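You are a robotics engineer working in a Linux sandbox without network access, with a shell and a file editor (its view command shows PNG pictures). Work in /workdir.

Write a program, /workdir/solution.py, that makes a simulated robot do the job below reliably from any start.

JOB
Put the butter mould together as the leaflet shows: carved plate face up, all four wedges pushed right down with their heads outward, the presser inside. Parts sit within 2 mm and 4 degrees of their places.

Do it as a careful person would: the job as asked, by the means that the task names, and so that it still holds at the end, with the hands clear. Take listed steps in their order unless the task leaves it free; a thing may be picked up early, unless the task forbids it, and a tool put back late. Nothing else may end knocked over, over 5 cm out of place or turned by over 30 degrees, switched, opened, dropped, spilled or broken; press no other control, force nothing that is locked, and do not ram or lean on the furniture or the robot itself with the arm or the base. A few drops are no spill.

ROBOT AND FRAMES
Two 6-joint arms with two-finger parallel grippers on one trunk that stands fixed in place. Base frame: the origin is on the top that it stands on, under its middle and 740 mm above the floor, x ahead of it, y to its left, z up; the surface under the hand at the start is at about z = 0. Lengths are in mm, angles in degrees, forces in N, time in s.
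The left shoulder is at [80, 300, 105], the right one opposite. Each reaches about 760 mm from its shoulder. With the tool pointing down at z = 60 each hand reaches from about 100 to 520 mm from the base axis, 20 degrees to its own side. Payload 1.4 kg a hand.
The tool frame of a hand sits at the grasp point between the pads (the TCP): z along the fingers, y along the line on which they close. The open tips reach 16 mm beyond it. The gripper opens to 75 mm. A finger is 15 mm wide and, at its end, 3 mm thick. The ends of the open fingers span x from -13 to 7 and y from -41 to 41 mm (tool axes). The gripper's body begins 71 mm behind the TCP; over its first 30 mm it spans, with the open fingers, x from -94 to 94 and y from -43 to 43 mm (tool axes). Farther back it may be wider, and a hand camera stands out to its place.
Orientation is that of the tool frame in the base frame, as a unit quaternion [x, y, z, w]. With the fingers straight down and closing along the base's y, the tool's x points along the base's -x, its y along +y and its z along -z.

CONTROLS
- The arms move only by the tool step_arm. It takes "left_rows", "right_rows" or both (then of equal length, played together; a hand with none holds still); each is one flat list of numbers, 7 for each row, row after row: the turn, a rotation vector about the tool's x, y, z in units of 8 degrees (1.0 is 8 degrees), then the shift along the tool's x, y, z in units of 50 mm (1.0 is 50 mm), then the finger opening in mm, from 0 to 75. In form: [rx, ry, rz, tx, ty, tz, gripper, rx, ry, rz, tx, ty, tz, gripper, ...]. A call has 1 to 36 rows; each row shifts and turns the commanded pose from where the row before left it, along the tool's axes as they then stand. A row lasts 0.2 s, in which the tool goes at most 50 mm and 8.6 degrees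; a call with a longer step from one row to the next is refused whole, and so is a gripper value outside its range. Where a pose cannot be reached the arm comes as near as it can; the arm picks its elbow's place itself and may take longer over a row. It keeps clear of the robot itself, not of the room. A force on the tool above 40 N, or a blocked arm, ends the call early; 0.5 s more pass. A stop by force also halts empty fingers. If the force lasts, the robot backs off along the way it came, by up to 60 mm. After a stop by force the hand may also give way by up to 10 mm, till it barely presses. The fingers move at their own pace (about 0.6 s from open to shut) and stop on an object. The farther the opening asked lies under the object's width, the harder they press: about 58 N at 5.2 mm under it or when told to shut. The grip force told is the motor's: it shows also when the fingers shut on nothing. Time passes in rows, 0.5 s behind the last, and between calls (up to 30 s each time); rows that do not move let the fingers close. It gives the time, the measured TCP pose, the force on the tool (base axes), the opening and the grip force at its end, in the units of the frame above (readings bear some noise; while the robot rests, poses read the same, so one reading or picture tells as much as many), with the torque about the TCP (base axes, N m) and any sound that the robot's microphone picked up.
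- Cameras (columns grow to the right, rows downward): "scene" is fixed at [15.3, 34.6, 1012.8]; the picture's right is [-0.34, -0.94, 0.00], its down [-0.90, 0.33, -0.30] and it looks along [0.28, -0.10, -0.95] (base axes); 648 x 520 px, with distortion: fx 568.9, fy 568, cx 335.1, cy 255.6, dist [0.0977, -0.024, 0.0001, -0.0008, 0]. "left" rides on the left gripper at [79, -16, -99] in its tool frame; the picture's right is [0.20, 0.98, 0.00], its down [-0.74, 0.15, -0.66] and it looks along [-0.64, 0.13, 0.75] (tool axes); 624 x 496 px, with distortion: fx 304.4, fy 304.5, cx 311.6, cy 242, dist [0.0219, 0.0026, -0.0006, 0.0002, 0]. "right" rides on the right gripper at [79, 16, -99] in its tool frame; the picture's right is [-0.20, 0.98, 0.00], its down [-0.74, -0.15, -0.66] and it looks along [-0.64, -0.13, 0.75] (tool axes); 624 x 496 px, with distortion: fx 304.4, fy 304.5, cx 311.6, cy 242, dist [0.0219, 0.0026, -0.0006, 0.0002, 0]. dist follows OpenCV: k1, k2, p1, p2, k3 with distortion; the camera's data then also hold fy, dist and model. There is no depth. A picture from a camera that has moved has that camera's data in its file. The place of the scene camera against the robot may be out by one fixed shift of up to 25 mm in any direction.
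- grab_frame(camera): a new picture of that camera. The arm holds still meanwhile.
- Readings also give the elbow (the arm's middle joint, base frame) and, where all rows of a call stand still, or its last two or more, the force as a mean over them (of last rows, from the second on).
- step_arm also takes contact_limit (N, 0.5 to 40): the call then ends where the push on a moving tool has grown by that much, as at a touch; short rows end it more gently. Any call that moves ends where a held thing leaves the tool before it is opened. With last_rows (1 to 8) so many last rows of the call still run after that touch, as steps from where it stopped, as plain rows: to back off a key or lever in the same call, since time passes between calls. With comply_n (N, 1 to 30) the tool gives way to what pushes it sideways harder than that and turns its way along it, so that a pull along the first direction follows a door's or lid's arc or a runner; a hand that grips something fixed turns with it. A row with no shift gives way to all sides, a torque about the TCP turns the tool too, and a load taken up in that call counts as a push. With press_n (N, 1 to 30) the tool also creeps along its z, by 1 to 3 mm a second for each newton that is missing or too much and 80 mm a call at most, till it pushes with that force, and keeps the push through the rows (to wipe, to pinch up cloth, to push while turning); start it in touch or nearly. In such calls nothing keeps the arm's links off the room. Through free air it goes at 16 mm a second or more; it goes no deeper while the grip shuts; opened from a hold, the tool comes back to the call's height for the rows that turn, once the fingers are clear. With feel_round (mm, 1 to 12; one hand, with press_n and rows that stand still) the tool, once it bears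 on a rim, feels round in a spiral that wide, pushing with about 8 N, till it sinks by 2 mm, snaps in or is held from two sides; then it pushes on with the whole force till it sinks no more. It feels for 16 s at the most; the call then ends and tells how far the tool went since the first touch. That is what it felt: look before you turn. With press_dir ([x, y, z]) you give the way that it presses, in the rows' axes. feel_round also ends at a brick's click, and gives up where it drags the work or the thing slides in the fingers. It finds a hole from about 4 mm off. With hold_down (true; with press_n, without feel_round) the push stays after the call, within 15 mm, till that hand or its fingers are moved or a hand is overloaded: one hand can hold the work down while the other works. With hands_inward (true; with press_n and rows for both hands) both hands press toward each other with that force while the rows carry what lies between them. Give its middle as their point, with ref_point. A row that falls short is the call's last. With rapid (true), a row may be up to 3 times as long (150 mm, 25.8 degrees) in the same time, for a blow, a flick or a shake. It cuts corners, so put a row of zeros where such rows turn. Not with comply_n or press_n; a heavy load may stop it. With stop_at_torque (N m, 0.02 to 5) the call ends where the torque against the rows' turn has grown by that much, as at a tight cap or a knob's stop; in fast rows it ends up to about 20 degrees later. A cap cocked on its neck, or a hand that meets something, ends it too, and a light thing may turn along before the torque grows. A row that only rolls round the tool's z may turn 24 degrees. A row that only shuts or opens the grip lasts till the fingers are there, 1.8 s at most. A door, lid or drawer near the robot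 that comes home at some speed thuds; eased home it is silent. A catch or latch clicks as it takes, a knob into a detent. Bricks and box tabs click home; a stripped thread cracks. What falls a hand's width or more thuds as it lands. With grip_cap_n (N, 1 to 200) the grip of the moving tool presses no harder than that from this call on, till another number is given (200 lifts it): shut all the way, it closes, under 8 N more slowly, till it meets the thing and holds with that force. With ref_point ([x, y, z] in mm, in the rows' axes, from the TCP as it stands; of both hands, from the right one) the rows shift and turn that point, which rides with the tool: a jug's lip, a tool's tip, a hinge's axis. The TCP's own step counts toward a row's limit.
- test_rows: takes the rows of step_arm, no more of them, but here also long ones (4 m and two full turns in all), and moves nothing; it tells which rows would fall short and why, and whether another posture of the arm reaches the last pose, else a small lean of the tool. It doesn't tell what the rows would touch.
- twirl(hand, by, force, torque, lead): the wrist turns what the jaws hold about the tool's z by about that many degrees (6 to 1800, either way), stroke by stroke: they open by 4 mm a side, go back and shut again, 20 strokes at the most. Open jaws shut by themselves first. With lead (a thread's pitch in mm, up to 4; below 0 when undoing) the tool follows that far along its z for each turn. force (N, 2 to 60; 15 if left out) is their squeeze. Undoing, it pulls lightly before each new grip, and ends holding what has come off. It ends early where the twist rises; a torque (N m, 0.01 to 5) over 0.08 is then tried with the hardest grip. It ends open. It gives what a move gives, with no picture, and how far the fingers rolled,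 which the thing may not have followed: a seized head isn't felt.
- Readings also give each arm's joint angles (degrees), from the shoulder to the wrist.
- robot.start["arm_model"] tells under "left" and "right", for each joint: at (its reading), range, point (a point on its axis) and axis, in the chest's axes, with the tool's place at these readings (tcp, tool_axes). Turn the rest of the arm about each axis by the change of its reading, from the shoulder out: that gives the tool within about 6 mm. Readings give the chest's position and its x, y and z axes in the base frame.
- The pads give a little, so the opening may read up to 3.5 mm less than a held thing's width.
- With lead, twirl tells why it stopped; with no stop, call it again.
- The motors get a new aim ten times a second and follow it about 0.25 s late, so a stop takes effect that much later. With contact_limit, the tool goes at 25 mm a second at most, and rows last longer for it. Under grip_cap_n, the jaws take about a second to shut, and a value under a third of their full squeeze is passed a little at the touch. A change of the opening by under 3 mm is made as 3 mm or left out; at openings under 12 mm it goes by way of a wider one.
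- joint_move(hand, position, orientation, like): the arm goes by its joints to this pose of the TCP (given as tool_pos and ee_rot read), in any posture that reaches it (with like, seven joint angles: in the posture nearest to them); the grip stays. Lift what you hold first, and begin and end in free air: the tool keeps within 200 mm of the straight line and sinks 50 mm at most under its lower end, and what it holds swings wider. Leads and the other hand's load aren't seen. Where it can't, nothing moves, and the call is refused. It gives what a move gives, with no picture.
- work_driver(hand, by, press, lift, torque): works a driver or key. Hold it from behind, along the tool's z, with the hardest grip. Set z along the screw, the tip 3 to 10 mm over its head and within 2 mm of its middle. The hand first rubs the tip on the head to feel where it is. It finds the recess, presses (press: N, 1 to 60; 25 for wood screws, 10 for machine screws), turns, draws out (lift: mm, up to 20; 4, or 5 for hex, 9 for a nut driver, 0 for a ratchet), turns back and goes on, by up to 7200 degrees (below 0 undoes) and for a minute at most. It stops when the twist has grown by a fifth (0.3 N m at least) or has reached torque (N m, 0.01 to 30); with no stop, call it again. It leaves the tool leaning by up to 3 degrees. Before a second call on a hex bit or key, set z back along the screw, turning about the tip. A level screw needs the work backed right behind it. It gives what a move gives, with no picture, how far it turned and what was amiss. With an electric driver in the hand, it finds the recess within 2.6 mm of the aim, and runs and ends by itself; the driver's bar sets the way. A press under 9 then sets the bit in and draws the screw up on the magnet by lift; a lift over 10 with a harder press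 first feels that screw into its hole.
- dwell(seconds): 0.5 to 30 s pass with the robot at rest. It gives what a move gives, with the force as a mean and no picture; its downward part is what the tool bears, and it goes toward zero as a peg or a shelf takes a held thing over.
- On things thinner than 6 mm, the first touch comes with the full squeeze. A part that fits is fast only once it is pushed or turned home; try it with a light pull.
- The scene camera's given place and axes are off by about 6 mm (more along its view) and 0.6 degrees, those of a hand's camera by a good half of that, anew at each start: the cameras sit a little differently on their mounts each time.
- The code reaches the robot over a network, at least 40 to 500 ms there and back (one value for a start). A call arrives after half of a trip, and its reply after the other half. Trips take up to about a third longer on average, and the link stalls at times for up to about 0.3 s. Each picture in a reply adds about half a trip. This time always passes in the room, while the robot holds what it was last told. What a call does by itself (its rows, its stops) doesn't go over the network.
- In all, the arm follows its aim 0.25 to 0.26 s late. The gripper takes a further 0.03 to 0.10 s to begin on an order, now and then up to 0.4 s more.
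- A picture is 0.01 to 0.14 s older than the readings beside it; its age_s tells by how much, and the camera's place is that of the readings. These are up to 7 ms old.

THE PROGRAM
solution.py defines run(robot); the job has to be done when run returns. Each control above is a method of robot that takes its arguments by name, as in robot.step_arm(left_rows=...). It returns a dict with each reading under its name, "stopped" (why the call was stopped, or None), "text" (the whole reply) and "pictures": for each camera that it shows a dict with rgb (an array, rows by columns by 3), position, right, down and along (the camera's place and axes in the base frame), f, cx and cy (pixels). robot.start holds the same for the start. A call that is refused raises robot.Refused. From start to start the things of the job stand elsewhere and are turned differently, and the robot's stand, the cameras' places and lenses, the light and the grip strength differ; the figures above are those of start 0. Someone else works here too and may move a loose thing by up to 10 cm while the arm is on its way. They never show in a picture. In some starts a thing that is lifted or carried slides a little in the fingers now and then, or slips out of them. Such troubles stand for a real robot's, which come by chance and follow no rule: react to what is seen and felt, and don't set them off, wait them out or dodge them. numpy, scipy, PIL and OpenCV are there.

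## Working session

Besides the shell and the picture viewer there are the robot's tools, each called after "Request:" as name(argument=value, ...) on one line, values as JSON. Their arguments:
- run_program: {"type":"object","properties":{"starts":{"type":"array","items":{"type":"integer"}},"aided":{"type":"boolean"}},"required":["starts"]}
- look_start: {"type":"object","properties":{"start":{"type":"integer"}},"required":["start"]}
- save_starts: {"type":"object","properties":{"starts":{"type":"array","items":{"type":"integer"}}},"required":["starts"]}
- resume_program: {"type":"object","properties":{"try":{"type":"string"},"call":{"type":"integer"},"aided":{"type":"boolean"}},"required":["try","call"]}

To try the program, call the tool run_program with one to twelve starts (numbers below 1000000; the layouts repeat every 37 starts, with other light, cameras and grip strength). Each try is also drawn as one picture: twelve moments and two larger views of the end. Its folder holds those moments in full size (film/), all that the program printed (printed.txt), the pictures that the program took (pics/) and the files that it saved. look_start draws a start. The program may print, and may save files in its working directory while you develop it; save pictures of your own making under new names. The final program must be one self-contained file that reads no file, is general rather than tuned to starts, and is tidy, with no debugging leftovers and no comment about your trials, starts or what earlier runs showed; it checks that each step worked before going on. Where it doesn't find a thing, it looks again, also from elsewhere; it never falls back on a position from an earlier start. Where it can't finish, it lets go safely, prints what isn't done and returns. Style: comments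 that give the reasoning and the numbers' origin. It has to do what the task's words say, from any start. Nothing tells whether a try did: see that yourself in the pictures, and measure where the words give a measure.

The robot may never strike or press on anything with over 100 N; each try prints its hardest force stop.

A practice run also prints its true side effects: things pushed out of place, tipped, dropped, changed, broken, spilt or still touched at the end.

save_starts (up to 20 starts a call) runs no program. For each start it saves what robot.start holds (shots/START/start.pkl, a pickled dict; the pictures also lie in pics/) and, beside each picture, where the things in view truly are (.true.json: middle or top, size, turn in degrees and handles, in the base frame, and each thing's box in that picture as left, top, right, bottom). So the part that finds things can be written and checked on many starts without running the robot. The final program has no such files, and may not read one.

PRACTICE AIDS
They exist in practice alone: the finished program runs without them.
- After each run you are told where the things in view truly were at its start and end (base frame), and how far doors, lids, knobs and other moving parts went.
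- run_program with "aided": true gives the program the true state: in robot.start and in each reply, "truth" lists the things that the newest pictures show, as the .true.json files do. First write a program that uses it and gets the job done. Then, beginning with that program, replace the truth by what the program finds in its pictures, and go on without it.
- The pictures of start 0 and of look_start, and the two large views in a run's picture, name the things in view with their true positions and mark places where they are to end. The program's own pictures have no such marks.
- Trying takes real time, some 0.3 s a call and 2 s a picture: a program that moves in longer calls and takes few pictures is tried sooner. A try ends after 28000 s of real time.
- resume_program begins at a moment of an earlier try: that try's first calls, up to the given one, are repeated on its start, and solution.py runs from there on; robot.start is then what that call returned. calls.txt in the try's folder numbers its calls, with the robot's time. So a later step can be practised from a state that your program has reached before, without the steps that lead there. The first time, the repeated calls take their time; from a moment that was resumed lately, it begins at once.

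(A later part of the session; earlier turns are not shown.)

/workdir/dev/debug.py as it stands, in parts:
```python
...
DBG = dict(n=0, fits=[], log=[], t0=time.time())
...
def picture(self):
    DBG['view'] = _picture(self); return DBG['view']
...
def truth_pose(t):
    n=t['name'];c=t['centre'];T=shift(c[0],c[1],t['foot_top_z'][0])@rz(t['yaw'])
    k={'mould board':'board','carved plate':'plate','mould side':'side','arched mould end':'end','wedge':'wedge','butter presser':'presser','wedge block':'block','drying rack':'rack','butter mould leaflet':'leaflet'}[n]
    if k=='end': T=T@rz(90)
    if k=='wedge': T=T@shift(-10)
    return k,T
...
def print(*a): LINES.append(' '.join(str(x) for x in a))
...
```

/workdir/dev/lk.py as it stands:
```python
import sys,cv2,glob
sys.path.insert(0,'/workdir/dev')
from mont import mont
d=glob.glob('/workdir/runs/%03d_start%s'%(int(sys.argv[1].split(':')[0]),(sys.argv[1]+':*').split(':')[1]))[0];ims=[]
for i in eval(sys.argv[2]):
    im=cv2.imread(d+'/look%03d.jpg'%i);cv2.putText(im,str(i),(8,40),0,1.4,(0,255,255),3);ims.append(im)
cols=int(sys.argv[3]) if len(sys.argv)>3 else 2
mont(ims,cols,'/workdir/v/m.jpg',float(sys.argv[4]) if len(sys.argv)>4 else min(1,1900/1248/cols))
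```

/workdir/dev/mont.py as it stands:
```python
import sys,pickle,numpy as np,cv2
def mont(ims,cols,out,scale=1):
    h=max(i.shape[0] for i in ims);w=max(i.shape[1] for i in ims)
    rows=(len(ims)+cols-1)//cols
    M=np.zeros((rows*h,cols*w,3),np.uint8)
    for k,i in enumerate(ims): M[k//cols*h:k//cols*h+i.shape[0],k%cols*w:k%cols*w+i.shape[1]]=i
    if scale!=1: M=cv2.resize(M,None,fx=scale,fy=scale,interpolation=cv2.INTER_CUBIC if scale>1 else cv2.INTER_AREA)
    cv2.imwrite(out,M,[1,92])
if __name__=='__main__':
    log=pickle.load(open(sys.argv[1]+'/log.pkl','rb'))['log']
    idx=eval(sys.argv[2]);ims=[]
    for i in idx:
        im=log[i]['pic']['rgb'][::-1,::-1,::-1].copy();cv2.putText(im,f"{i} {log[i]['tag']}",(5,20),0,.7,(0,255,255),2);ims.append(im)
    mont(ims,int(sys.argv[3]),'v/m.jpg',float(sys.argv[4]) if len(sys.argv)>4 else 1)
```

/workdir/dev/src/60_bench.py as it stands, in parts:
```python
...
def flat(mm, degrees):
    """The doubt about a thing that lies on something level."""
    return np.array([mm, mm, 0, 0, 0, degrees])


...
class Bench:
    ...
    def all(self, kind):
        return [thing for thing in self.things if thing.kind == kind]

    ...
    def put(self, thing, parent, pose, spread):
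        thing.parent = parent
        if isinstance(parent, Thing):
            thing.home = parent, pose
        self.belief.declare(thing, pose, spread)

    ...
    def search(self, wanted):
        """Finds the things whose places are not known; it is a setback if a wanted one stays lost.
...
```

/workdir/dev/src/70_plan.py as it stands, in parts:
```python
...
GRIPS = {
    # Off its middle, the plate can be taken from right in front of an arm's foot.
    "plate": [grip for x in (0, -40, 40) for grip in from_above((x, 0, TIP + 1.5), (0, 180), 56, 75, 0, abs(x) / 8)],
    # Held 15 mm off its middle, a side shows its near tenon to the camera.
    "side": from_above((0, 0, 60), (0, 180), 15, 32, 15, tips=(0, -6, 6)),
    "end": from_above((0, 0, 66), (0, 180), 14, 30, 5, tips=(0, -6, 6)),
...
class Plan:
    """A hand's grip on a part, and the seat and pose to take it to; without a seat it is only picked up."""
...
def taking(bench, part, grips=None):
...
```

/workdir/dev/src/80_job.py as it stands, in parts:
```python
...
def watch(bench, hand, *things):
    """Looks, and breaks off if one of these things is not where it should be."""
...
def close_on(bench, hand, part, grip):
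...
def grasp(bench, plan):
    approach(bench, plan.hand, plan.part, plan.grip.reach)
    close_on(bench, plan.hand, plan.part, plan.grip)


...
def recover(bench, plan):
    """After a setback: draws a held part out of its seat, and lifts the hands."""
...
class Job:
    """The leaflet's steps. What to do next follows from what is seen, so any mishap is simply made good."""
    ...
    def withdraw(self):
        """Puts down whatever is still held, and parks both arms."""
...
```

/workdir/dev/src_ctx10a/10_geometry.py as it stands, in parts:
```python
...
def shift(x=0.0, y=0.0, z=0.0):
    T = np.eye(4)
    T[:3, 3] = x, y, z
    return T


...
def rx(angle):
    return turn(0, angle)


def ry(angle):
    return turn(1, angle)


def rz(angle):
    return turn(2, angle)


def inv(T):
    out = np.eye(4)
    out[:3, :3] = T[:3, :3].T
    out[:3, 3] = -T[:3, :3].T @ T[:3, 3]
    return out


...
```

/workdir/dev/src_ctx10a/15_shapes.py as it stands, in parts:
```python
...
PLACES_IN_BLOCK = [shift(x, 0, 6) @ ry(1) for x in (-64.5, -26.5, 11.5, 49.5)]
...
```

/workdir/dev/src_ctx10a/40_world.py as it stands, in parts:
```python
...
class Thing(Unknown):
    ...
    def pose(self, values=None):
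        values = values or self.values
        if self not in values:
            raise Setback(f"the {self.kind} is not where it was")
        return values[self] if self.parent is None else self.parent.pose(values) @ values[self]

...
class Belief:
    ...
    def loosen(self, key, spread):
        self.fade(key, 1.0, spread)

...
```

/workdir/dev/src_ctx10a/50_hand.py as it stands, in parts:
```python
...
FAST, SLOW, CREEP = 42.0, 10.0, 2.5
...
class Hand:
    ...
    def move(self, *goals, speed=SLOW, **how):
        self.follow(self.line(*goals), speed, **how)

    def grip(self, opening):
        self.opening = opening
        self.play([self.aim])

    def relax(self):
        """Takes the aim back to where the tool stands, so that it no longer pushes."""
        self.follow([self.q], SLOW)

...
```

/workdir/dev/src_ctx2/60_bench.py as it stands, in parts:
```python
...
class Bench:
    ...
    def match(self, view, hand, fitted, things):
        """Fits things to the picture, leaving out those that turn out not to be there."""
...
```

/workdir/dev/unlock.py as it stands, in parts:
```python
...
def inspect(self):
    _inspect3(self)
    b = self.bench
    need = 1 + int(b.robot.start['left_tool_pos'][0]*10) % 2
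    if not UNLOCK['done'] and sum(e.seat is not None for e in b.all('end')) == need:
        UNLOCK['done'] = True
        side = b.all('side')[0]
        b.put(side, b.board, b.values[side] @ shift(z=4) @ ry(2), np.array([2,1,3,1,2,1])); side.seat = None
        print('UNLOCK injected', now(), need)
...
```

View /workdir/v/m.jpg

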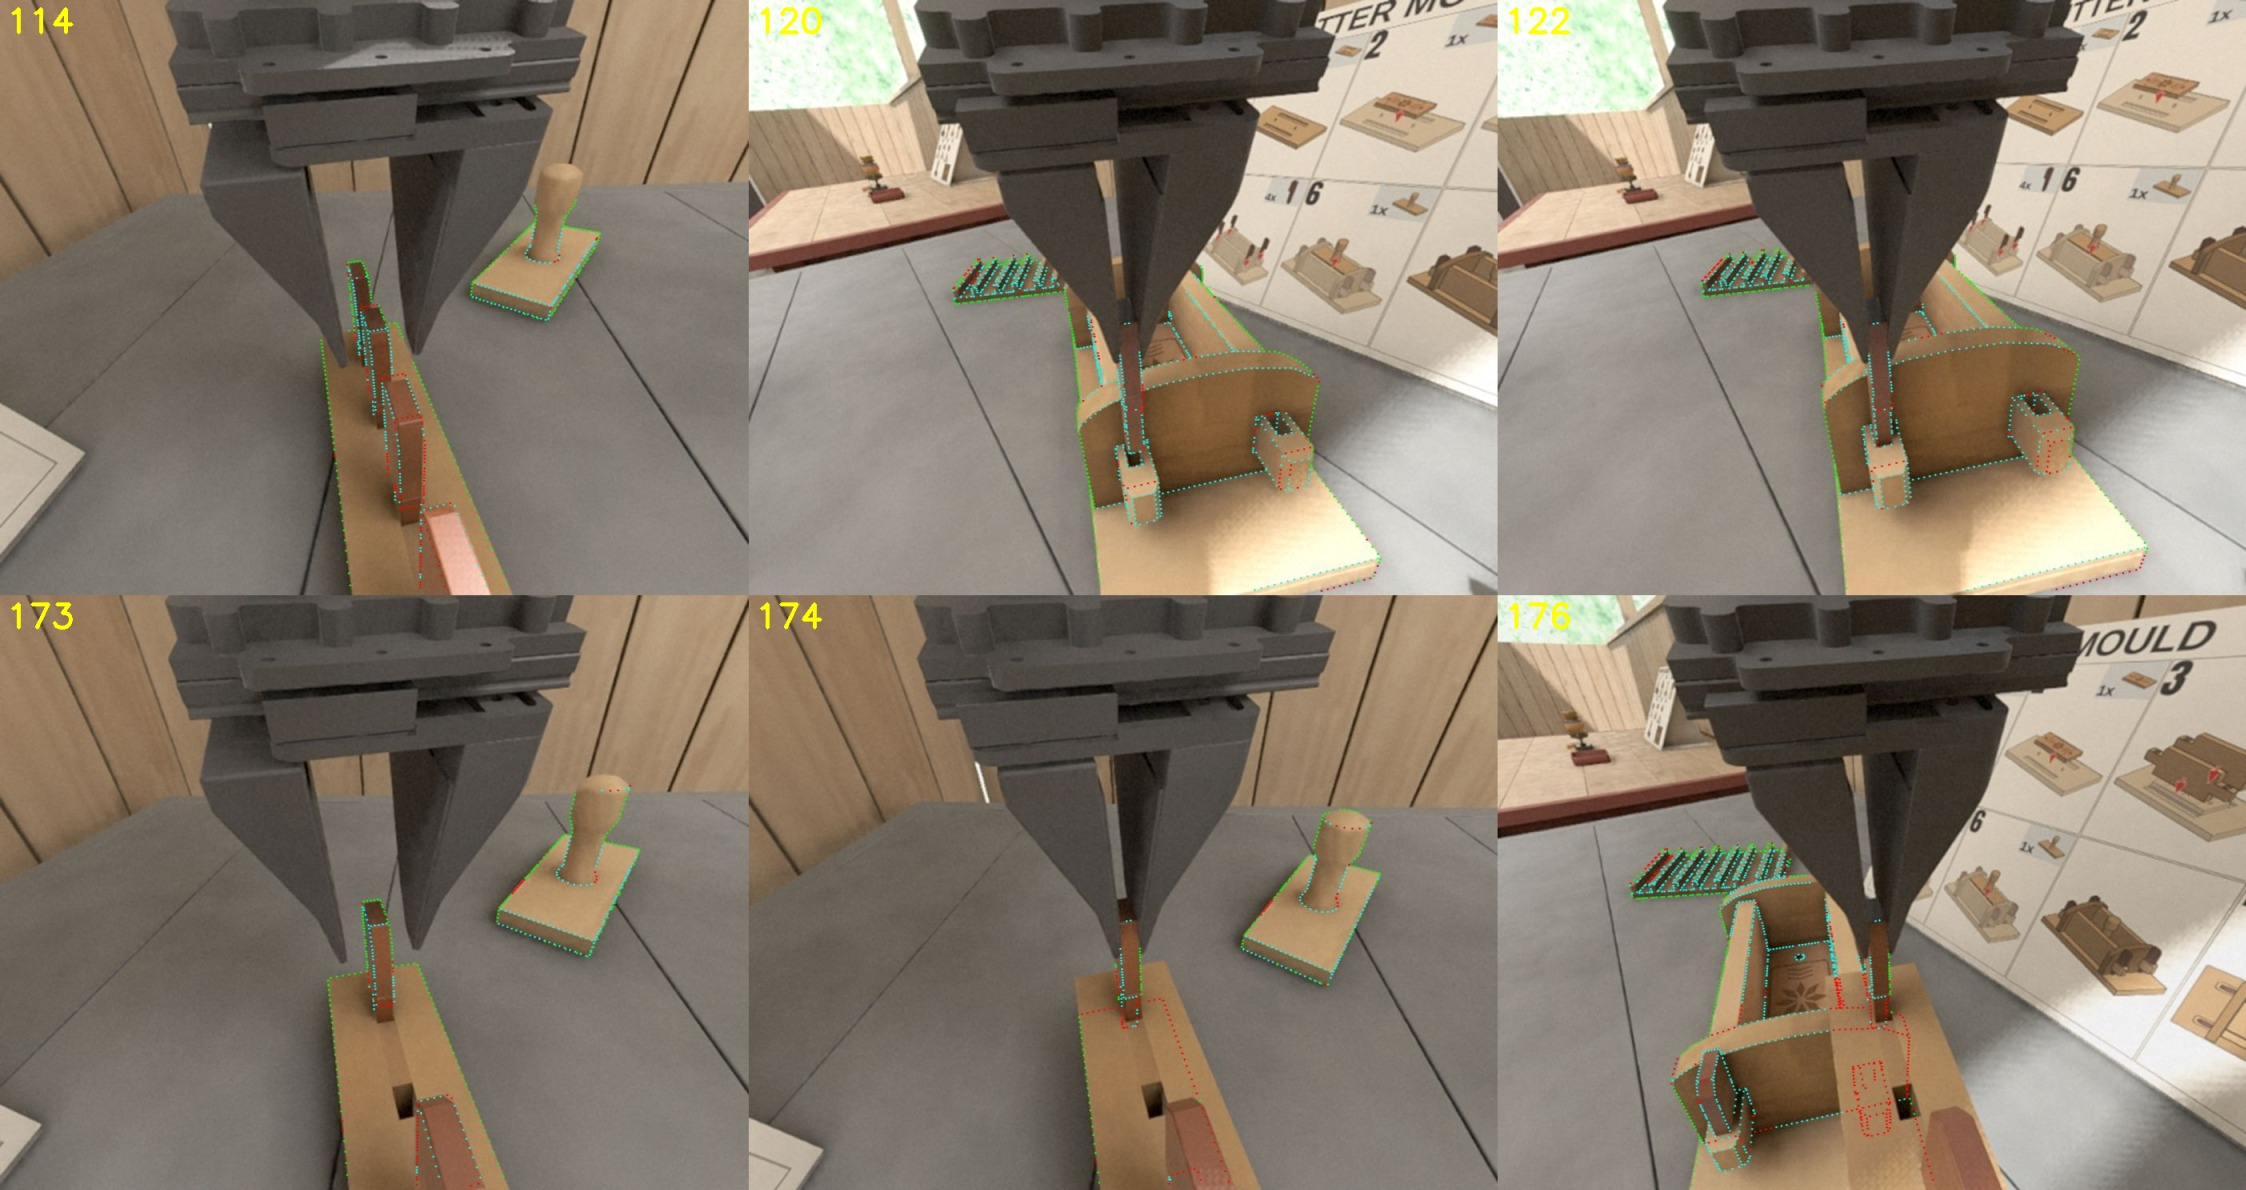

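```bash
cd /workdir; cat > /tmp/s.py <<'EOF'
import glob,re
rows=[]
for f in sorted(glob.glob('runs/0[23]*/debug.txt')):
    if int(f[5:8])<26: continue
    L=open(f).read().split('\n'); plan=None
    for i,l in enumerate(L):
        if l.startswith(('PLAN','PICK','HANDOVER')): plan=l
        if l.startswith('  lifted') and plan and plan.startswith('PLAN') and ' wedge ' in plan:
            m=re.search(r'from \[\s*(\S+)\s+(\S+)\s+(\S+?)\s*\]',plan)
            if not 4<float(m[3])<7.5: continue
            k=i-1
            while not L[k].startswith('  look'): k-=1
            segs=L[k].split(') ',1)[1].split('|')
            best=None
            for s in segs:
                if 'blo' in s:
                    its=re.findall(r'(wed|blo) (\d+)/(\S+)',s)
                    # drop seated wedges if the board is in the same fit
                    b=re.search(r'blo (\d+)/(\S+)',s)
                    r=(int(b[1]),float(b[2]),'REJ' in s)
                    if best is None or not r[2]: best=r
            rows.append((best or (0,0,True),f[5:-10],plan[:50],L[k][:14]))
print(len(rows))
for r in sorted(rows,key=lambda r:r[0][1])[:14]: print(r)
print()
for r in sorted(rows,key=lambda r:r[0][0])[:10]: print(r)
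EOF
python3 /tmp/s.py; cat dev/src/50_hand.py; grep -n "PLACES_IN_BLOCK" -B3 -A6 dev/src/15_shapes.py; grep -n '"wedge"' -A6 dev/src/15_shapes.py | head -40
```

```text
142
((62, 0.4, True), '036_start2043', 'PLAN c488 t1304 wedge right lean 15  width 7 from ', '  look 174 r c')
((85, 0.55, False), '032_start20', 'PLAN c216 t400 wedge right lean 25  width 7 from [', '  look 86 r ca')
((91, 0.55, True), '032_start20', 'PLAN c301 t543 wedge right lean 35  width 7 from [', '  look 115 r c')
((99, 0.65, False), '032_start6', 'PLAN c355 t871 wedge right lean 25  width 7 from [', '  look 140 r c')
((89, 0.67, False), '036_start2049', 'PLAN c490 t1201 wedge left lean 10  width 7 from [', '  look 185 l c')
((70, 0.67, False), '036_start2049', 'PLAN c515 t1245 wedge left lean 10  width 7 from [', '  look 193 l c')
((78, 0.69, False), '032_start6', 'PLAN c327 t825 wedge right lean 5  width 7 from [ ', '  look 130 r c')
((85, 0.73, False), '034_start2017', 'PLAN c308 t672 wedge right lean 15  width 7 from [', '  look 119 r c')
((62, 0.74, False), '033_start2017', 'PLAN c250 t483 wedge right lean 15  width 7 from [', '  look 98 r ca')
((85, 0.75, False), '033_start2017', 'PLAN c220 t432 wedge right lean 15  width 7 from [', '  look 87 r ca')
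((61, 0.75, False), '033_start2025', 'PLAN c270 t502 wedge right lean 15  width 7 from [', '  look 103 r c')
((55, 0.75, False), '036_start2049', 'PLAN c412 t1059 wedge right lean 25  width 7 from ', '  look 159 r c')
((63, 0.76, False), '034_start2017', 'PLAN c334 t716 wedge right lean 15  width 7 from [', '  look 128 r c')
((82, 0.77, False), '033_start2019', 'PLAN c245 t429 wedge right lean 5  width 7 from [ ', '  look 96 r ca')

((37, 1.0, False), '034_start2007', 'PLAN c314 t671 wedge left lean 45  width 7 from [ ', '  look 126 l c')
((40, 1.0, False), '035_start2007', 'PLAN c279 t569 wedge left lean 45  width 7 from [ ', '  look 112 l c')
((41, 1.0, False), '036_start2040', 'PLAN c395 t861 wedge left lean 40  width 7 from [5', '  look 154 l c')
((42, 1.0, False), '033_start2007', 'PLAN c261 t510 wedge left lean 45  width 7 from [ ', '  look 104 l c')
((49, 0.96, False), '029_start1', 'PLAN c286 t618 wedge right lean 40  width 7 from [', '  look 110 r c')
((49, 1.0, False), '033_start2003', 'PLAN c248 t494 wedge left lean 40  width 7 from [5', '  look 98 l ca')
((51, 1.0, False), '029_start1000', 'PLAN c256 t532 wedge right lean 30  width 7 from [', '  look 98 r ca')
((52, 1.0, False), '033_start2021', 'PLAN c277 t578 wedge right lean 25  width 7 from [', '  look 105 r c')
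((52, 1.0, False), '035_start2022', 'PLAN c247 t495 wedge right lean 25  width 7 from [', '  look 96 r ca')
((53, 1.0, False), '031_start38', 'PLAN c222 t497 wedge right lean 30  width 7 from [', '  look 84 r ca')

# ---------------------------------------------------------------------------
# One arm. Poses outside this class are true poses; the robot's readings
# differ from them by joint offsets, which the pictures reveal.
# ---------------------------------------------------------------------------

# The readings are "mostly 2 to 6 degrees" off, most of it in the wrist.
OFFSET_SPREAD = np.array([1.0, 1.5, 2.0, 2.5, 2.5, 4.0])
# What the offsets leave unexplained: backlash and bending (mm, degrees).
SLACK_SPREAD = np.array([2.0, 2.0, 2.0, 0.7, 0.7, 0.7])
# A hand camera sits off its given place by a good half of 6 mm and 0.6 degrees.
MOUNT_SPREAD = np.array([2.0, 2.0, 4.0, 0.35, 0.35, 0.35])
# mm in a row of 0.2 s; the robot allows 50 mm and 8.6 degrees.
FAST, SLOW, CREEP = 42.0, 10.0, 2.5
MOST_TURN = 7.5
OVER = 34.0   # so far short of a grip, the fingertips are still clear of the part
# Degrees for each joint, a little more than its friction holds back; the signs
# make the joints' effects on the tool nearly cancel.
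SHAKE = np.array([0.7, 1.1, -1.1, 1.0, -1.0, -0.8])
DYING_AWAY = (-0.88, 0.72, -0.58, 0.47, -0.38, 0.28, -0.16, 0.0)


def way_off(tool):
    """The direction nearest to straight up in which open fingers slide off what is between them."""
    return unit(np.array([0, 0, 1.001]) - tool[2, 1] * tool[:3, 1])


class Hand:
    def __init__(self, robot, side, belief):
        self.robot, self.side, self.belief, self.values = robot, side, belief, belief.values
        self.note(robot.start)
        self.aim, self.opening = self.q.copy(), 75.0
        self.load, self.load_gap = None, 0.0
        self.droop = np.zeros(6)   # how far the aim must lie beyond the joints, through weight
        self.q_seen = self.q.copy()
        self.lens = View(robot.start["pictures"][side])
        self.given_mount = inv(forward(side, self.q)) @ self.lens.given
        self.offsets, self.slack, self.mount = map(belief.enrol, (Offsets(), Unknown(), Unknown()))
        belief.declare(self.offsets, np.zeros(6), OFFSET_SPREAD)
        belief.declare(self.slack, np.eye(4), SLACK_SPREAD)
        belief.declare(self.mount, self.given_mount, MOUNT_SPREAD)
        # The offsets are such that the fingertips are only "some millimetres" off.
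        gain = belief.whiten([self.offsets])
        slopes = np.array([forward(side, self.q + 0.01 * column)[:3, 3] - forward(side, self.q)[:3, 3]
                           for column in gain[belief.slots[self.offsets]].T]).T / 0.01
        belief.absorb(gain, np.zeros(6), np.eye(6) + slopes.T @ slopes / 6.0 ** 2)

    def note(self, reply):
        read = shift(*reply[self.side + "_tool_pos"])
        read[:3, :3] = Rotation.from_quat(reply[self.side + "_ee_rot"]).as_matrix()
        self.q, self.gap = inverse(self.side, read)[0], reply[self.side + "_finger_gap"]

    def pose(self, values=None, q=None):
        values = values or self.values
        return forward(self.side, (self.q if q is None else q) + values[self.offsets]) @ values[self.slack]

    def camera(self, values=None):
        return self.pose(values) @ (values or self.values)[self.mount]

    def gripper(self, values=None):
        """The poses of the solids in GRIPPER."""
        return self.pose(values) @ [shift(y=-self.gap / 2), shift(y=self.gap / 2), np.eye(4)]

    def joints(self, tools):
        return inverse(self.side, tools @ inv(self.values[self.slack]), self.values[self.offsets])

    def points(self, opening):
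        """Points on the fingers, the body, the wrist motor and the camera, in the tool's frame."""
        return np.vstack([HAND_POINTS * (1, SIGN[self.side], 1),
                          *((FINGER_POINTS + (0, opening / 2, 0)) * (1, sign, 1) for sign in BOTH)])

    def picture(self):
        """A new picture; its place also tells how far the joints have crept since the last reading."""
        view = View(self.robot.grab_frame(camera=self.side)["pictures"][self.side])
        self.q = inverse(self.side, view.given @ inv(self.given_mount))[0]
        keep = 0.95 * np.exp(-np.abs(self.q - self.q_seen).max() / 50)
        self.values[self.slack] = pose_of(keep * vector_of(self.values[self.slack]))
        self.belief.fade(self.slack, keep, SLACK_SPREAD * np.sqrt(1 - keep ** 2))
        self.q_seen = self.q.copy()
        return view

    def play(self, aims):
        """Gives the joints these aims, one for each row."""
        for first in range(0, len(aims), 36):
            rows, before = [], self.aim
            for aim in aims[first:first + 36]:
                step = vector_of(inv(forward(self.side, self.aim)) @ forward(self.side, aim))
                rows += [*step[3:] / 8, *step[:3] / 50, self.opening]
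                self.aim = aim
            try:
                reply = self.robot.step_arm(**{self.side + "_rows": [float(x) for x in rows]})
            except self.robot.Refused as reason:
                self.aim = before
                raise Setback(str(reason)) from reason
            self.note(reply)
            short = [key for key in reply if "out of reach" in key]
            if reply["stopped"] or short:
                self.aim = self.q.copy()
            if self.load and self.gap < 0.6 * self.load_gap:
                part, self.load = self.load, None
                part.forget()
                # The stop comes about two rows after the slip.
                row = max(np.abs(np.array(aims) - self.q).max(1).argmin() - 2, 0)
                part.last_place += (self.pose(q=aims[row]) - self.pose())[:2, 3]
                raise Setback(f"the {part.kind} has slipped out of the fingers")
            if reply["stopped"] or short:
                raise Setback(reply["stopped"] or short[0])

    def follow(self, path, speed=FAST, shaking=False, settle=False):
        """Moves the joints along a closely sampled path, easing in and out.

        Friction leaves the tool up to 3 mm off its aim. A light shaking on the
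        way, or one that dies away at the end (settle), brings that to 0.4 mm.
        """
        path = np.vstack([self.aim, np.array(path) + self.droop])
        tools = [forward(self.side, q) for q in path]
        steps = np.array([vector_of(inv(a) @ b) for a, b in zip(tools, tools[1:])])
        lengths = np.maximum(np.linalg.norm(steps[:, :3], axis=1) / speed,
                             np.linalg.norm(steps[:, 3:], axis=1) / min(MOST_TURN, speed / 2))
        along = np.r_[0, np.cumsum(lengths + 1e-6)]
        for count in itertools.count(1):
            pace = np.minimum(np.minimum(np.arange(count) + 1, count - np.arange(count)) * SLOW / speed, 1)
            if pace.sum() >= along[-1]:
                break
        marks = np.cumsum(pace) / pace.sum() * along[-1]
        aims = np.array([np.interp(marks, along, column) for column in path.T]).T
        if shaking:
            aims[:-1] += 0.45 * np.outer((-1) ** np.arange(count - 1), SHAKE)
        if settle:
            aims = np.vstack([aims, aims[-1] + np.outer(DYING_AWAY, SHAKE)])
        self.play(np.clip(aims, LOWEST + 0.3, HIGHEST - 0.3))
        if settle:
            self.droop += 0.7 * (np.clip(self.aim - self.q, -4.5, 4.5) - self.droop)

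    def line(self, *goals):
        """The joints' path for straight moves of the tool through these poses."""
        path, here = [], self.pose(q=self.aim - self.droop)
        for goal in goals:
            step = vector_of(inv(here) @ goal)
            count = int(max(norm(step[:3]) / 8, norm(step[3:]) / 3)) + 1
            path += [here @ pose_of(step * k / count) for k in range(1, count + 1)]
            here = goal
        q, room = self.joints(np.array(path))
        if room.min() < -1:
            raise Setback("out of reach")
        return q

    def move(self, *goals, speed=SLOW, **how):
        self.follow(self.line(*goals), speed, **how)

    def grip(self, opening):
        self.opening = opening
        self.play([self.aim])

    def relax(self):
        """Takes the aim back to where the tool stands, so that it no longer pushes."""
        self.follow([self.q], SLOW)

    def lifted(self, tool, height):
        """The joints for the tool raised by so much, leaning outward as little as the arm's reach allows."""
        q, room = self.joints(tool)
        about = shift(*tool[:3, 3]) @ rz(q[0])
        first = min(height, OVER)
        leaning = shift(*first * way_off(tool)) @ shift(z=height - first) @ about @ LEANS @ inv(about) @ tool
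        joints, rooms = self.joints(leaning)
        good = np.flatnonzero(rooms > min(3.0, room - 0.5))
        return joints[good[0]] if len(good) else None

    def sink(self, tool, height, settle=False):
        """Comes down from above till the hand is that high over a pose."""
        above = norm((self.pose() - tool)[:3, 3])
        path = [self.lifted(tool, h) for h in np.linspace(above, height, int(abs(above - height) / 8) + 2)]
        if path[-1] is None:
            raise Setback("out of reach")
        self.follow([q for q in path if q is not None], 2 * SLOW, settle=settle)


LEANS = np.array([ry(-angle) for angle in np.arange(0, 75, 0.5)])
12-TENON_TOP = 47.2
13-RACK_FLOOR, RACK_SLOTS = 8.0, (-78, -26, 26, 78)
14-PLACES_IN_RACK = [shift(x, 0, RACK_FLOOR) @ rz(90) for x in RACK_SLOTS]  # the sides, then the ends
15:PLACES_IN_BLOCK = [shift(x, 0, 6) @ ry(1) for x in (-64.5, -26.5, 11.5, 49.5)]
16-
17-
18-def circle(x, radius, z):
19-    return [(x + radius * np.cos(a), radius * np.sin(a), z) for a in np.linspace(0, 2 * np.pi, 13)]
20-
21-
70:    "wedge": wedge_shape(),
71-    "presser": presser_shape(),
72-    "block": Solid([box(-80, 80, -22, 22, 0, 30)]),
73-    "rack": rack_shape(),
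74-}
75-# The ways in which a thing may lie on the table: upright, or fallen on its face.
76-RESTS = {kind: [np.eye(4)] for kind in SHAPES}
--
79:RESTS["wedge"] += [shift(0, 37 * s, 3.5) @ rx(90 * s) for s in BOTH]
80:HOLDERS, TOPPLING = ("board", "block", "rack"), ("side", "end", "wedge")
81-# The camera pole and the arms' feet.
82-STAND = Solid([box(-45, 45, -45, 45, 0, 1000)] + [lathe([(66, 0), (66, 150)], 60) + (0, s * 300, 0) for s in BOTH],
83-              edges=False)
84-# An A3 sheet that leans back on its prop; the origin is the middle of its lower edge.
85-LEAFLET_LEAN = 26.8
86-LEAFLET = Solid([np.array([(210 * s, y, z) for s in BOTH for y, z in ((0, 0), (134, 265), (193, 0))], float)],
```

```bash
cd /workdir; cat dev/build.py; head -40 dev/pexp.py; cat dev/state.py | head -40; python3 dev/lk.py 032:20 "[85,86,114,115]" 4 0.7
```

```text
import glob,sys
s=''.join(open(f).read()+'\n' for f in sorted(glob.glob('/workdir/dev/src/*.py'))).rstrip('\n')+'\n'
while '\n\n\n\n' in s: s=s.replace('\n\n\n\n','\n\n\n')
for f in sys.argv[1:]: s+=open('/workdir/dev/'+f+'.py').read()
compile(s,'solution.py','exec')
open('/workdir/solution.py','w').write(s)

# ===== presser experiment =====
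RES = []
def measure(job, tag):
    bench = job.bench; p = bench.all('presser')[0]; got = []
    def so(shots, point):
        f = StereoFit(shots, p.solid, p.pose(), bench.obstacles([p])); DBG['fits'] = []
        got.append((inv(bench.board.pose()) @ f.pose)[:3, 3])
    bench.sort_out = so; bench.hunt(bench.board.pose()[:2, 3]); del bench.sort_out
    T = DBG['truth']; b = [t for t in T if 'board' in t['name']]; q = [t for t in T if 'presser' in t['name']]
    tr = ((np.array(q[0]['centre']) - b[0]['centre']) @ bench.board.pose()[:3, :3])[:2] if b and q else np.full(2, np.nan)
    RES.append((tag, bench.values[p][:2, 3].copy(), got[0][:2], tr)); print('  MEASURED', *RES[-1]); pickle.dump(RES, open('pres.pkl', 'wb'))
def servo(bench, plan, height):
    for _ in range(3):
        plan.hand.move(plan.tool(shift(z=height)), settle=True)
        watch(bench, plan.hand, plan.part, bench.board); print('    servo', plan.miss())
        if norm(plan.miss()[:2]) < 0.6: break
_feel = feel_for_middle
def trial(job, tag):
    global feel_for_middle
    bench = job.bench; p = bench.all('presser')[0]; plan = next_plan(bench, [p], [p.seat]); hand = plan.hand
    grasp(bench, plan)
    if tag == 'D':
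        servo(bench, plan, plan.miss()[2] + 2.5)
    else:
        hand.move(plan.tool(shift(*plan.seat.hover)), speed=2 * CREEP, shaking=True); bring(bench, plan)
        if tag == 'B':
            feel_for_middle = lambda plan, height: (servo(bench, plan, height + 1), (0, 0))[1]
            lower_in(bench, plan)
        else:
            feel_for_middle = lambda plan, height: (0, 0)
            lower_in(bench, plan); servo(bench, plan, plan.miss()[2] + 3.5)
    release(bench, plan); measure(job, tag)
def _run(robot):
    job = Job(robot); job.inspect = lambda: None
    print('TROUBLE', job.work()); measure(job, 'A')
    for tag in 'CDBDCDBD':
        try: trial(job, tag)
        except Setback as e: print('TRIAL FAILED', tag, e); recover(job.bench, None); job.work()
    job.withdraw()
import sys; sys.path.insert(0,'/workdir/dev')
from sim import *
def bench_at(run,n):
    """A bench with the things as the log of a run has them at look n."""
    S=int(run.split('start')[1]); log=pickle.load(open(f'/workdir/runs/{run}/log.pkl','rb')); L=log[n]
    b=bench_for(S%37); steps=mould_seats(b.board)
    for h in b.hands:
        prev=[l for l in log[:n+1] if l['side']==h.side]
        if prev: b.values[h.offsets]=prev[-1]['offsets']; b.values[h.mount]=prev[-1]['mount']
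        h.q=parked(h)
    hand=b.hands[L['side']=='right']; hand.q=L['q']; hand.gap=L['gap']; b.values[hand.slack]=np.eye(4)
    b.values[hand.slack]=inv(hand.pose())@L['camera']@inv(L['mount'])
    for t in b.things: t.parent=None; b.values.pop(t,None)
    todo=sorted(L['things'],key=lambda t:t[0] not in HOLDERS)
    for k,T,held in todo:
        t=[t for t in b.all(k) if not t.known][0]
        if held: b.put(t,hand,inv(hand.pose())@T,0); hand.load=t
        elif k in HOLDERS: b.put(t,None,T,0)
        else:
            b.lay(t,T)
            for seats in steps:
                for s in seats:
                    if s.kind==k and any(Plan(0,None,t,None,s,p).done() for p in s.poses): t.seat=s
    return b,hand,steps
```

View /workdir/v/m.jpg

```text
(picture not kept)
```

```bash
cd /workdir; cat > dev/jam.py <<'EOF'

# ===== experiment: what lifts the block along with a wedge =====
RES = []
def block_z():
    b = [t for t in DBG['truth'] if t['name'] == 'wedge block']
    return b[0]['foot_top_z'] if b else None
def _run(robot):
    job = Job(robot); bench = job.bench
    bench.search([bench.block])
    rng = np.random.default_rng(int(robot.start['left_tool_pos'][0]*10))
    P = [(0,0,0,0,0),(0,0,2.5,0,0),(0,0,-2.5,0,0),(0,0,0,3,0),(0,0,0,-4,0),(0,0,0,0,4),(2,0,0,0,0),(-2,0,0,0,0),(0,2,0,0,0),(0,-2,0,0,0),(0,0,4,0,0),(-3,0,0,2,0)]
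    for w in (0, 3):
      part = bench.all('wedge')[w]; first = True
      for p in P:
        for style in 'pw':
          try:
            if first:
                costs = taking(bench, part)
                h, g = np.unravel_index(costs.argmin(), costs.shape)
                if not np.isfinite(costs[h, g]): break
                plan = Plan(0, bench.hands[h], part, GRIPS['wedge'][g]); hand = plan.hand
                grasp(bench, plan); first = False
            else:
                watch(bench, hand, part); hand.move(part.pose() @ plan.grip.pose, speed=CREEP, shaking=True); close_on(bench, hand, part, plan.grip)
            start = hand.pose(); mouth = part.pose() @ shift(5, 0, 24)
            def at(z, roll=0): return shift(z=z) @ mouth @ shift(p[0], p[1]) @ rx(p[2] + roll) @ ry(p[3] - 2) @ rz(p[4]) @ inv(mouth) @ start
            if style == 'p': hand.move(at(0), at(20), speed=2*CREEP, shaking=True)
            else: hand.move(at(0), at(3, 3), at(6, -3), at(9, 3), at(12, -3), at(15, 3), at(18, -3), at(20), speed=2*CREEP, shaking=True)
            hand.picture(); RES.append((w, p, style, block_z())); print('  JAM', *RES[-1], 'grip', plan.grip.width)
            hand.move(start, speed=2*CREEP, shaking=True); hand.relax(); hand.load = None
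            bench.put(part, bench.block, PLACES_IN_BLOCK[w], np.array([1,.5,.5,1,1.5,1.5])); bench.belief.loosen(bench.block, flat(2, 1.5))
            hand.grip(plan.grip.opening); hand.move(shift(z=5) @ start, settle=True)
          except Setback as e:
            print('TRIAL FAILED', e); first = True
            for h in bench.hands: h.load = None; h.grip(30)
            recover(bench, None); bench.put(part, bench.block, PLACES_IN_BLOCK[w], np.array([1,.5,.5,1,1.5,1.5])); bench.search([bench.block])
    job.withdraw()
EOF
python3 dev/build.py debug jam
```

```text
(no output)
```

Request:
run_program(starts=[2043,2022,2031], aided=true)

```text
start 2043: the program ran to its end; ended at 905 s after 480 calls; force stops 0; side effects: none; picture: runs/037_start2043/film.png
truly, at the start (base frame, mm): mould board middle [415.0, 50.0, 12.0], turned -114.0 degrees; carved plate middle [215.0, -141.0, 6.0], turned -65.0 degrees; mould side middle [369.0, 402.0, 43.0], turned -121.0 degrees; arched mould end middle [458.0, 349.0, 46.0], turned -31.0 degrees; wedge middle [413.0, -172.0, 43.0], turned -71.0 degrees; wedge middle [425.0, -208.0, 43.0], turned -71.0 degrees; mould side middle [413.0, 376.0, 43.0], turned -121.0 degrees; arched mould end middle [503.0, 323.0, 46.0], turned -31.0 degrees; wedge middle [437.0, -244.0, 43.0], turned -71.0 degrees; wedge middle [449.0, -280.0, 43.0], turned -71.0 degrees; butter presser middle [325.0, -423.0, 42.0], turned -121.0 degrees; wedge block middle [430.0, -223.0, 15.0], turned -71.0 degrees; drying rack middle [436.0, 363.0, 10.0], turned -31.0 degrees; butter mould leaflet middle [668.0, -14.0, 133.0], turned -88.0 degrees
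truly, at the end (base frame, mm): mould board middle [415.0, 50.0, 12.0], turned -114.0 degrees; carved plate middle [215.0, -141.0, 6.0], turned -65.0 degrees; mould side middle [369.0, 402.0, 43.0], turned -121.0 degrees; arched mould end middle [458.0, 349.0, 46.0], turned -31.0 degrees; wedge middle [429.0, -138.0, 43.0], turned -73.0 degrees; wedge middle [440.0, -174.0, 43.0], turned -73.0 degrees; mould side middle [413.0, 376.0, 43.0], turned -121.0 degrees; arched mould end middle [503.0, 323.0, 46.0], turned -31.0 degrees; wedge middle [451.0, -211.0, 43.0], turned -73.0 degrees; wedge middle [461.0, -247.0, 43.0], turned -73.0 degrees; butter presser middle [325.0, -423.0, 42.0], turned -121.0 degrees; drying rack middle [436.0, 363.0, 10.0], turned -31.0 degrees; wedge block middle [444.0, -189.0, 15.0], turned -73.0 degrees
TRIAL FAILED out of reach / SETBACK c256 t522 out of reach / END c480 t904 real 661

start 2022: the program ran to its end; ended at 623 s after 464 calls; force stops 0; side effects: none; picture: runs/037_start2022/film.png
truly, at the start (base frame, mm): mould board middle [310.0, -30.0, 12.0], turned 34.0 degrees; carved plate middle [242.0, -280.0, 6.0], turned -119.0 degrees; mould side middle [350.0, 247.0, 43.0], turned -65.0 degrees; arched mould end middle [444.0, 292.0, 46.0], turned 25.0 degrees; wedge middle [428.0, -215.0, 43.0], turned -89.0 degrees; wedge middle [428.0, -253.0, 43.0], turned -89.0 degrees; mould side middle [397.0, 269.0, 43.0], turned -65.0 degrees; arched mould end middle [491.0, 314.0, 46.0], turned 25.0 degrees; wedge middle [428.0, -291.0, 43.0], turned -89.0 degrees; wedge middle [429.0, -329.0, 43.0], turned -89.0 degrees; butter presser middle [267.0, -467.0, 42.0], turned -18.0 degrees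; wedge block middle [428.0, -268.0, 15.0], turned -89.0 degrees; drying rack middle [421.0, 281.0, 10.0], turned 25.0 degrees; butter mould leaflet middle [627.0, -121.0, 133.0], turned -94.0 degrees
truly, at the end (base frame, mm): mould board middle [310.0, -30.0, 12.0], turned 34.0 degrees; carved plate middle [242.0, -280.0, 6.0], turned -119.0 degrees; mould side middle [350.0, 247.0, 43.0], turned -65.0 degrees; arched mould end middle [444.0, 292.0, 46.0], turned 25.0 degrees; wedge middle [408.0, -203.0, 43.0], turned -106.0 degrees; wedge middle [398.0, -240.0, 43.0], turned -106.0 degrees; mould side middle [397.0, 269.0, 43.0], turned -65.0 degrees; arched mould end middle [491.0, 314.0, 46.0], turned 25.0 degrees; wedge middle [387.0, -276.0, 43.0], turned -106.0 degrees; wedge middle [376.0, -312.0, 43.0], turned -107.0 degrees; butter presser middle [267.0, -467.0, 42.0], turned -18.0 degrees; drying rack middle [421.0, 281.0, 10.0], turned 25.0 degrees; wedge block middle [393.0, -254.0, 15.0], turned -106.0 degrees
END c464 t623 real 519

start 2031: the program ran to its end; ended at 679 s after 468 calls; force stops 0; side effects: none; picture: runs/037_start2031/film.png
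truly, at the start (base frame, mm): mould board middle [290.0, -20.0, 12.0], turned -31.0 degrees; carved plate middle [187.0, -263.0, 6.0], turned -124.0 degrees; mould side middle [295.0, 248.0, 43.0], turned -111.0 degrees; arched mould end middle [392.0, 212.0, 46.0], turned -21.0 degrees; wedge middle [375.0, -256.0, 43.0], turned -79.0 degrees; wedge middle [382.0, -293.0, 43.0], turned -79.0 degrees; mould side middle [343.0, 230.0, 43.0], turned -111.0 degrees; arched mould end middle [441.0, 194.0, 46.0], turned -21.0 degrees; wedge middle [389.0, -331.0, 43.0], turned -79.0 degrees; wedge middle [396.0, -368.0, 43.0], turned -79.0 degrees; butter presser middle [279.0, -527.0, 42.0], turned -31.0 degrees; wedge block middle [385.0, -309.0, 15.0], turned -79.0 degrees; drying rack middle [368.0, 221.0, 10.0], turned -21.0 degrees; butter mould leaflet middle [581.0, -134.0, 133.0], turned -84.0 degrees
truly, at the end (base frame, mm): mould board middle [290.0, -20.0, 12.0], turned -31.0 degrees; carved plate middle [187.0, -263.0, 6.0], turned -124.0 degrees; mould side middle [295.0, 248.0, 43.0], turned -111.0 degrees; arched mould end middle [392.0, 212.0, 46.0], turned -21.0 degrees; wedge middle [356.0, -225.0, 43.0], turned -74.0 degrees; wedge middle [366.0, -261.0, 43.0], turned -74.0 degrees; mould side middle [343.0, 230.0, 43.0], turned -111.0 degrees; wedge middle [377.0, -298.0, 43.0], turned -74.0 degrees; wedge middle [387.0, -334.0, 43.0], turned -74.0 degrees; butter presser middle [279.0, -527.0, 42.0], turned -31.0 degrees; wedge block middle [371.0, -276.0, 15.0], turned -74.0 degrees; drying rack middle [368.0, 221.0, 10.0], turned -21.0 degrees
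END c468 t679 real 552
```

```bash
cd /workdir; cat > dev/jamtab.py <<'EOF'
import glob,re,sys,collections
T=collections.OrderedDict()
for f in sorted(glob.glob('runs/%s_*/debug.txt'%sys.argv[1])):
    for l in open(f):
        m=re.match(r'  JAM (\d) (\(.*\)) (\w) \[(\S+), (\S+)\] grip (\d+)',l)
        if m: T.setdefault((m[1],m[2]),{}).setdefault(m[3],[]).append('%2.0f/%2.0f'%(float(m[4]),float(m[5])-30))
for k,v in T.items(): print(k[0],k[1].ljust(20),'   '.join(s+': '+' '.join(x) for s,x in v.items()))
EOF
python3 dev/jamtab.py 037; grep -h JAM runs/037_*/debug.txt | head -3
```

```text
0 (0, 0, 0, 0, 0)      p:  0/ 0  0/ 0  0/ 0   w: 10/14  0/ 0  0/ 0
0 (0, 0, 2.5, 0, 0)    p:  0/ 0  0/ 0  0/ 0   w:  0/ 0  0/ 0  0/ 0
0 (0, 0, -2.5, 0, 0)   p:  0/ 0  0/ 0  0/ 0   w:  0/ 0  0/ 0  0/ 0
0 (0, 0, 0, 3, 0)      p:  0/ 0  0/ 0  0/ 0   w:  0/ 0  0/ 0  0/ 0
0 (0, 0, 0, -4, 0)     p: 13/26 13/21 14/21   w: 13/23 14/20 11/19
0 (0, 0, 0, 0, 4)      p: 14/16 10/16 10/15   w: 13/16 11/17  0/ 0
0 (2, 0, 0, 0, 0)      p:  0/ 0  0/ 0  0/ 0   w: 13/17  0/ 0  0/ 0
0 (-2, 0, 0, 0, 0)     p:  0/ 0  0/ 0  0/ 0   w: 12/15  0/ 0  0/ 0
0 (0, 2, 0, 0, 0)      p:  0/ 0  0/ 0  0/ 0   w:  0/ 0  0/ 0  0/ 0
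0 (0, -2, 0, 0, 0)     p: 15/16  0/ 0  0/ 0   w:  0/ 0  0/ 0  0/ 0
0 (0, 0, 4, 0, 0)      p: 12/16  0/ 7  0/10   w: 13/16  0/ 0 10/14
0 (-3, 0, 0, 2, 0)     p:  0/ 0  0/ 0  0/ 0   w:  0/ 0  0/ 0
3 (0, 0, 0, 0, 0)      p:  0/ 0  0/ 0  0/ 0   w:  0/ 0  0/ 0  0/ 0
3 (0, 0, 2.5, 0, 0)    p:  0/ 0  0/ 0  0/ 0   w:  0/ 0  0/ 0  0/ 0
3 (0, 0, -2.5, 0, 0)   p:  0/ 0  0/ 0  0/ 0   w:  0/ 0  0/ 0  0/ 0
3 (0, 0, 0, 3, 0)      p: 12/15  0/ 0 13/13   w: 13/16 16/18  0/ 0
3 (0, 0, 0, -4, 0)     p:  0/ 0  0/ 0  0/ 0   w:  0/ 0  0/ 0  0/ 0
3 (0, 0, 0, 0, 4)      p:  0/ 0  8/16  0/ 0   w:  0/ 0  0/ 0  0/ 0
3 (2, 0, 0, 0, 0)      p:  0/ 0  0/ 0  0/ 0   w:  0/ 0  0/ 0  0/ 0
3 (-2, 0, 0, 0, 0)     p:  0/ 0  0/ 0  0/ 0   w:  0/ 0  0/ 0  0/ 0
3 (0, 2, 0, 0, 0)      p:  0/ 0  0/ 0  0/ 0   w:  0/ 0  0/ 0  0/ 0
3 (0, -2, 0, 0, 0)     p:  0/ 0  0/ 0  0/ 0   w:  0/ 0  0/ 0  0/ 0
3 (0, 0, 4, 0, 0)      p:  0/ 0  0/ 8  0/ 0   w:  0/ 0  0/ 0  0/ 0
3 (-3, 0, 0, 2, 0)     p:  0/ 0  0/ 0  0/ 0   w:  0/ 0  0/ 0  0/ 0
  JAM 0 (0, 0, 0, 0, 0) p [0.0, 30.0] grip 7
  JAM 0 (0, 0, 0, 0, 0) w [10.0, 44.0] grip 7
  JAM 0 (0, 0, 2.5, 0, 0) p [0.0, 30.0] grip 7
```

```bash
cd /workdir; python3 - <<'EOF'
s=open('dev/jam.py').read()
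s=s.replace("P = [(0,0,0,0,0),(0,0,2.5,0,0),(0,0,-2.5,0,0),(0,0,0,3,0),(0,0,0,-4,0),(0,0,0,0,4),(2,0,0,0,0),(-2,0,0,0,0),(0,2,0,0,0),(0,-2,0,0,0),(0,0,4,0,0),(-3,0,0,2,0)]",
"P = [(0,0,0,0,0),(0,0,0,0,3),(0,0,0,0,-3),(0,-2,0,0,0),(0,0,4,0,0),(0,0,-4,0,0)]")
s=s.replace("for w in (0, 3):","for w in (0, 3, 1):").replace("for style in 'pw':","for style in 'abc':")
s=s.replace("ry(p[3] - 2)","ry(-2 + {'a':0,'b':4,'c':7}[style] * (1 if w < 2 else -1))")
s=s.replace("if style == 'p': hand.move","if True: hand.move")
open('dev/jam.py','w').write(s)
EOF
python3 dev/build.py debug jam
```

```text
(no output)
```

Request:
run_program(starts=[2043,2022,2031], aided=true)

```text
start 2043: the program ran to its end; ended at 987 s after 542 calls; force stops 0; side effects: none; picture: runs/038_start2043/film.png
truly, at the start (base frame, mm): mould board middle [415.0, 50.0, 12.0], turned -114.0 degrees; carved plate middle [215.0, -141.0, 6.0], turned -65.0 degrees; mould side middle [369.0, 402.0, 43.0], turned -121.0 degrees; arched mould end middle [458.0, 349.0, 46.0], turned -31.0 degrees; wedge middle [413.0, -172.0, 43.0], turned -71.0 degrees; wedge middle [425.0, -208.0, 43.0], turned -71.0 degrees; mould side middle [413.0, 376.0, 43.0], turned -121.0 degrees; arched mould end middle [503.0, 323.0, 46.0], turned -31.0 degrees; wedge middle [437.0, -244.0, 43.0], turned -71.0 degrees; wedge middle [449.0, -280.0, 43.0], turned -71.0 degrees; butter presser middle [325.0, -423.0, 42.0], turned -121.0 degrees; wedge block middle [430.0, -223.0, 15.0], turned -71.0 degrees; drying rack middle [436.0, 363.0, 10.0], turned -31.0 degrees; butter mould leaflet middle [668.0, -14.0, 133.0], turned -88.0 degrees
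truly, at the end (base frame, mm): mould board middle [415.0, 50.0, 12.0], turned -114.0 degrees; carved plate middle [215.0, -141.0, 6.0], turned -65.0 degrees; mould side middle [369.0, 402.0, 43.0], turned -121.0 degrees; arched mould end middle [458.0, 349.0, 46.0], turned -31.0 degrees; wedge middle [453.0, -158.0, 43.0], turned -71.0 degrees; wedge middle [466.0, -194.0, 43.0], turned -71.0 degrees; mould side middle [413.0, 376.0, 43.0], turned -121.0 degrees; arched mould end middle [503.0, 323.0, 46.0], turned -31.0 degrees; wedge middle [478.0, -229.0, 43.0], turned -71.0 degrees; wedge middle [490.0, -265.0, 43.0], turned -71.0 degrees; butter presser middle [325.0, -423.0, 42.0], turned -121.0 degrees; drying rack middle [436.0, 363.0, 10.0], turned -31.0 degrees; wedge block middle [470.0, -208.0, 15.0], turned -71.0 degrees
TRIAL FAILED out of reach / SETBACK c489 t891 out of reach / END c542 t986 real 817

start 2022: the program ran to its end; ended at 662 s after 524 calls; force stops 0; side effects: none; picture: runs/038_start2022/film.png
truly, at the start (base frame, mm): mould board middle [310.0, -30.0, 12.0], turned 34.0 degrees; carved plate middle [242.0, -280.0, 6.0], turned -119.0 degrees; mould side middle [350.0, 247.0, 43.0], turned -65.0 degrees; arched mould end middle [444.0, 292.0, 46.0], turned 25.0 degrees; wedge middle [428.0, -215.0, 43.0], turned -89.0 degrees; wedge middle [428.0, -253.0, 43.0], turned -89.0 degrees; mould side middle [397.0, 269.0, 43.0], turned -65.0 degrees; arched mould end middle [491.0, 314.0, 46.0], turned 25.0 degrees; wedge middle [428.0, -291.0, 43.0], turned -89.0 degrees; wedge middle [429.0, -329.0, 43.0], turned -89.0 degrees; butter presser middle [267.0, -467.0, 42.0], turned -18.0 degrees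; wedge block middle [428.0, -268.0, 15.0], turned -89.0 degrees; drying rack middle [421.0, 281.0, 10.0], turned 25.0 degrees; butter mould leaflet middle [627.0, -121.0, 133.0], turned -94.0 degrees
truly, at the end (base frame, mm): mould board middle [310.0, -30.0, 12.0], turned 34.0 degrees; carved plate middle [242.0, -280.0, 6.0], turned -119.0 degrees; mould side middle [350.0, 247.0, 43.0], turned -65.0 degrees; arched mould end middle [444.0, 292.0, 46.0], turned 25.0 degrees; wedge middle [424.0, -194.0, 43.0], turned -104.0 degrees; wedge middle [415.0, -231.0, 43.0], turned -104.0 degrees; mould side middle [397.0, 269.0, 43.0], turned -65.0 degrees; arched mould end middle [491.0, 314.0, 46.0], turned 25.0 degrees; wedge middle [405.0, -268.0, 43.0], turned -104.0 degrees; wedge middle [396.0, -304.0, 43.0], turned -104.0 degrees; butter presser middle [267.0, -467.0, 42.0], turned -18.0 degrees; drying rack middle [421.0, 281.0, 10.0], turned 25.0 degrees; wedge block middle [411.0, -246.0, 15.0], turned -104.0 degrees
END c524 t662 real 581

start 2031: the program ran to its end; ended at 712 s after 527 calls; force stops 0; side effects: none; picture: runs/038_start2031/film.png
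truly, at the start (base frame, mm): mould board middle [290.0, -20.0, 12.0], turned -31.0 degrees; carved plate middle [187.0, -263.0, 6.0], turned -124.0 degrees; mould side middle [295.0, 248.0, 43.0], turned -111.0 degrees; arched mould end middle [392.0, 212.0, 46.0], turned -21.0 degrees; wedge middle [375.0, -256.0, 43.0], turned -79.0 degrees; wedge middle [382.0, -293.0, 43.0], turned -79.0 degrees; mould side middle [343.0, 230.0, 43.0], turned -111.0 degrees; arched mould end middle [441.0, 194.0, 46.0], turned -21.0 degrees; wedge middle [389.0, -331.0, 43.0], turned -79.0 degrees; wedge middle [396.0, -368.0, 43.0], turned -79.0 degrees; butter presser middle [279.0, -527.0, 42.0], turned -31.0 degrees; wedge block middle [385.0, -309.0, 15.0], turned -79.0 degrees; drying rack middle [368.0, 221.0, 10.0], turned -21.0 degrees; butter mould leaflet middle [581.0, -134.0, 133.0], turned -84.0 degrees
truly, at the end (base frame, mm): mould board middle [290.0, -20.0, 12.0], turned -31.0 degrees; carved plate middle [187.0, -263.0, 6.0], turned -124.0 degrees; mould side middle [295.0, 248.0, 43.0], turned -111.0 degrees; arched mould end middle [392.0, 212.0, 46.0], turned -21.0 degrees; wedge middle [364.0, -234.0, 43.0], turned -81.0 degrees; wedge middle [370.0, -271.0, 43.0], turned -81.0 degrees; mould side middle [343.0, 230.0, 43.0], turned -111.0 degrees; wedge middle [375.0, -309.0, 43.0], turned -81.0 degrees; wedge middle [381.0, -346.0, 43.0], turned -81.0 degrees; butter presser middle [279.0, -527.0, 42.0], turned -31.0 degrees; wedge block middle [372.0, -287.0, 15.0], turned -81.0 degrees; drying rack middle [368.0, 221.0, 10.0], turned -21.0 degrees
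END c527 t712 real 618
```

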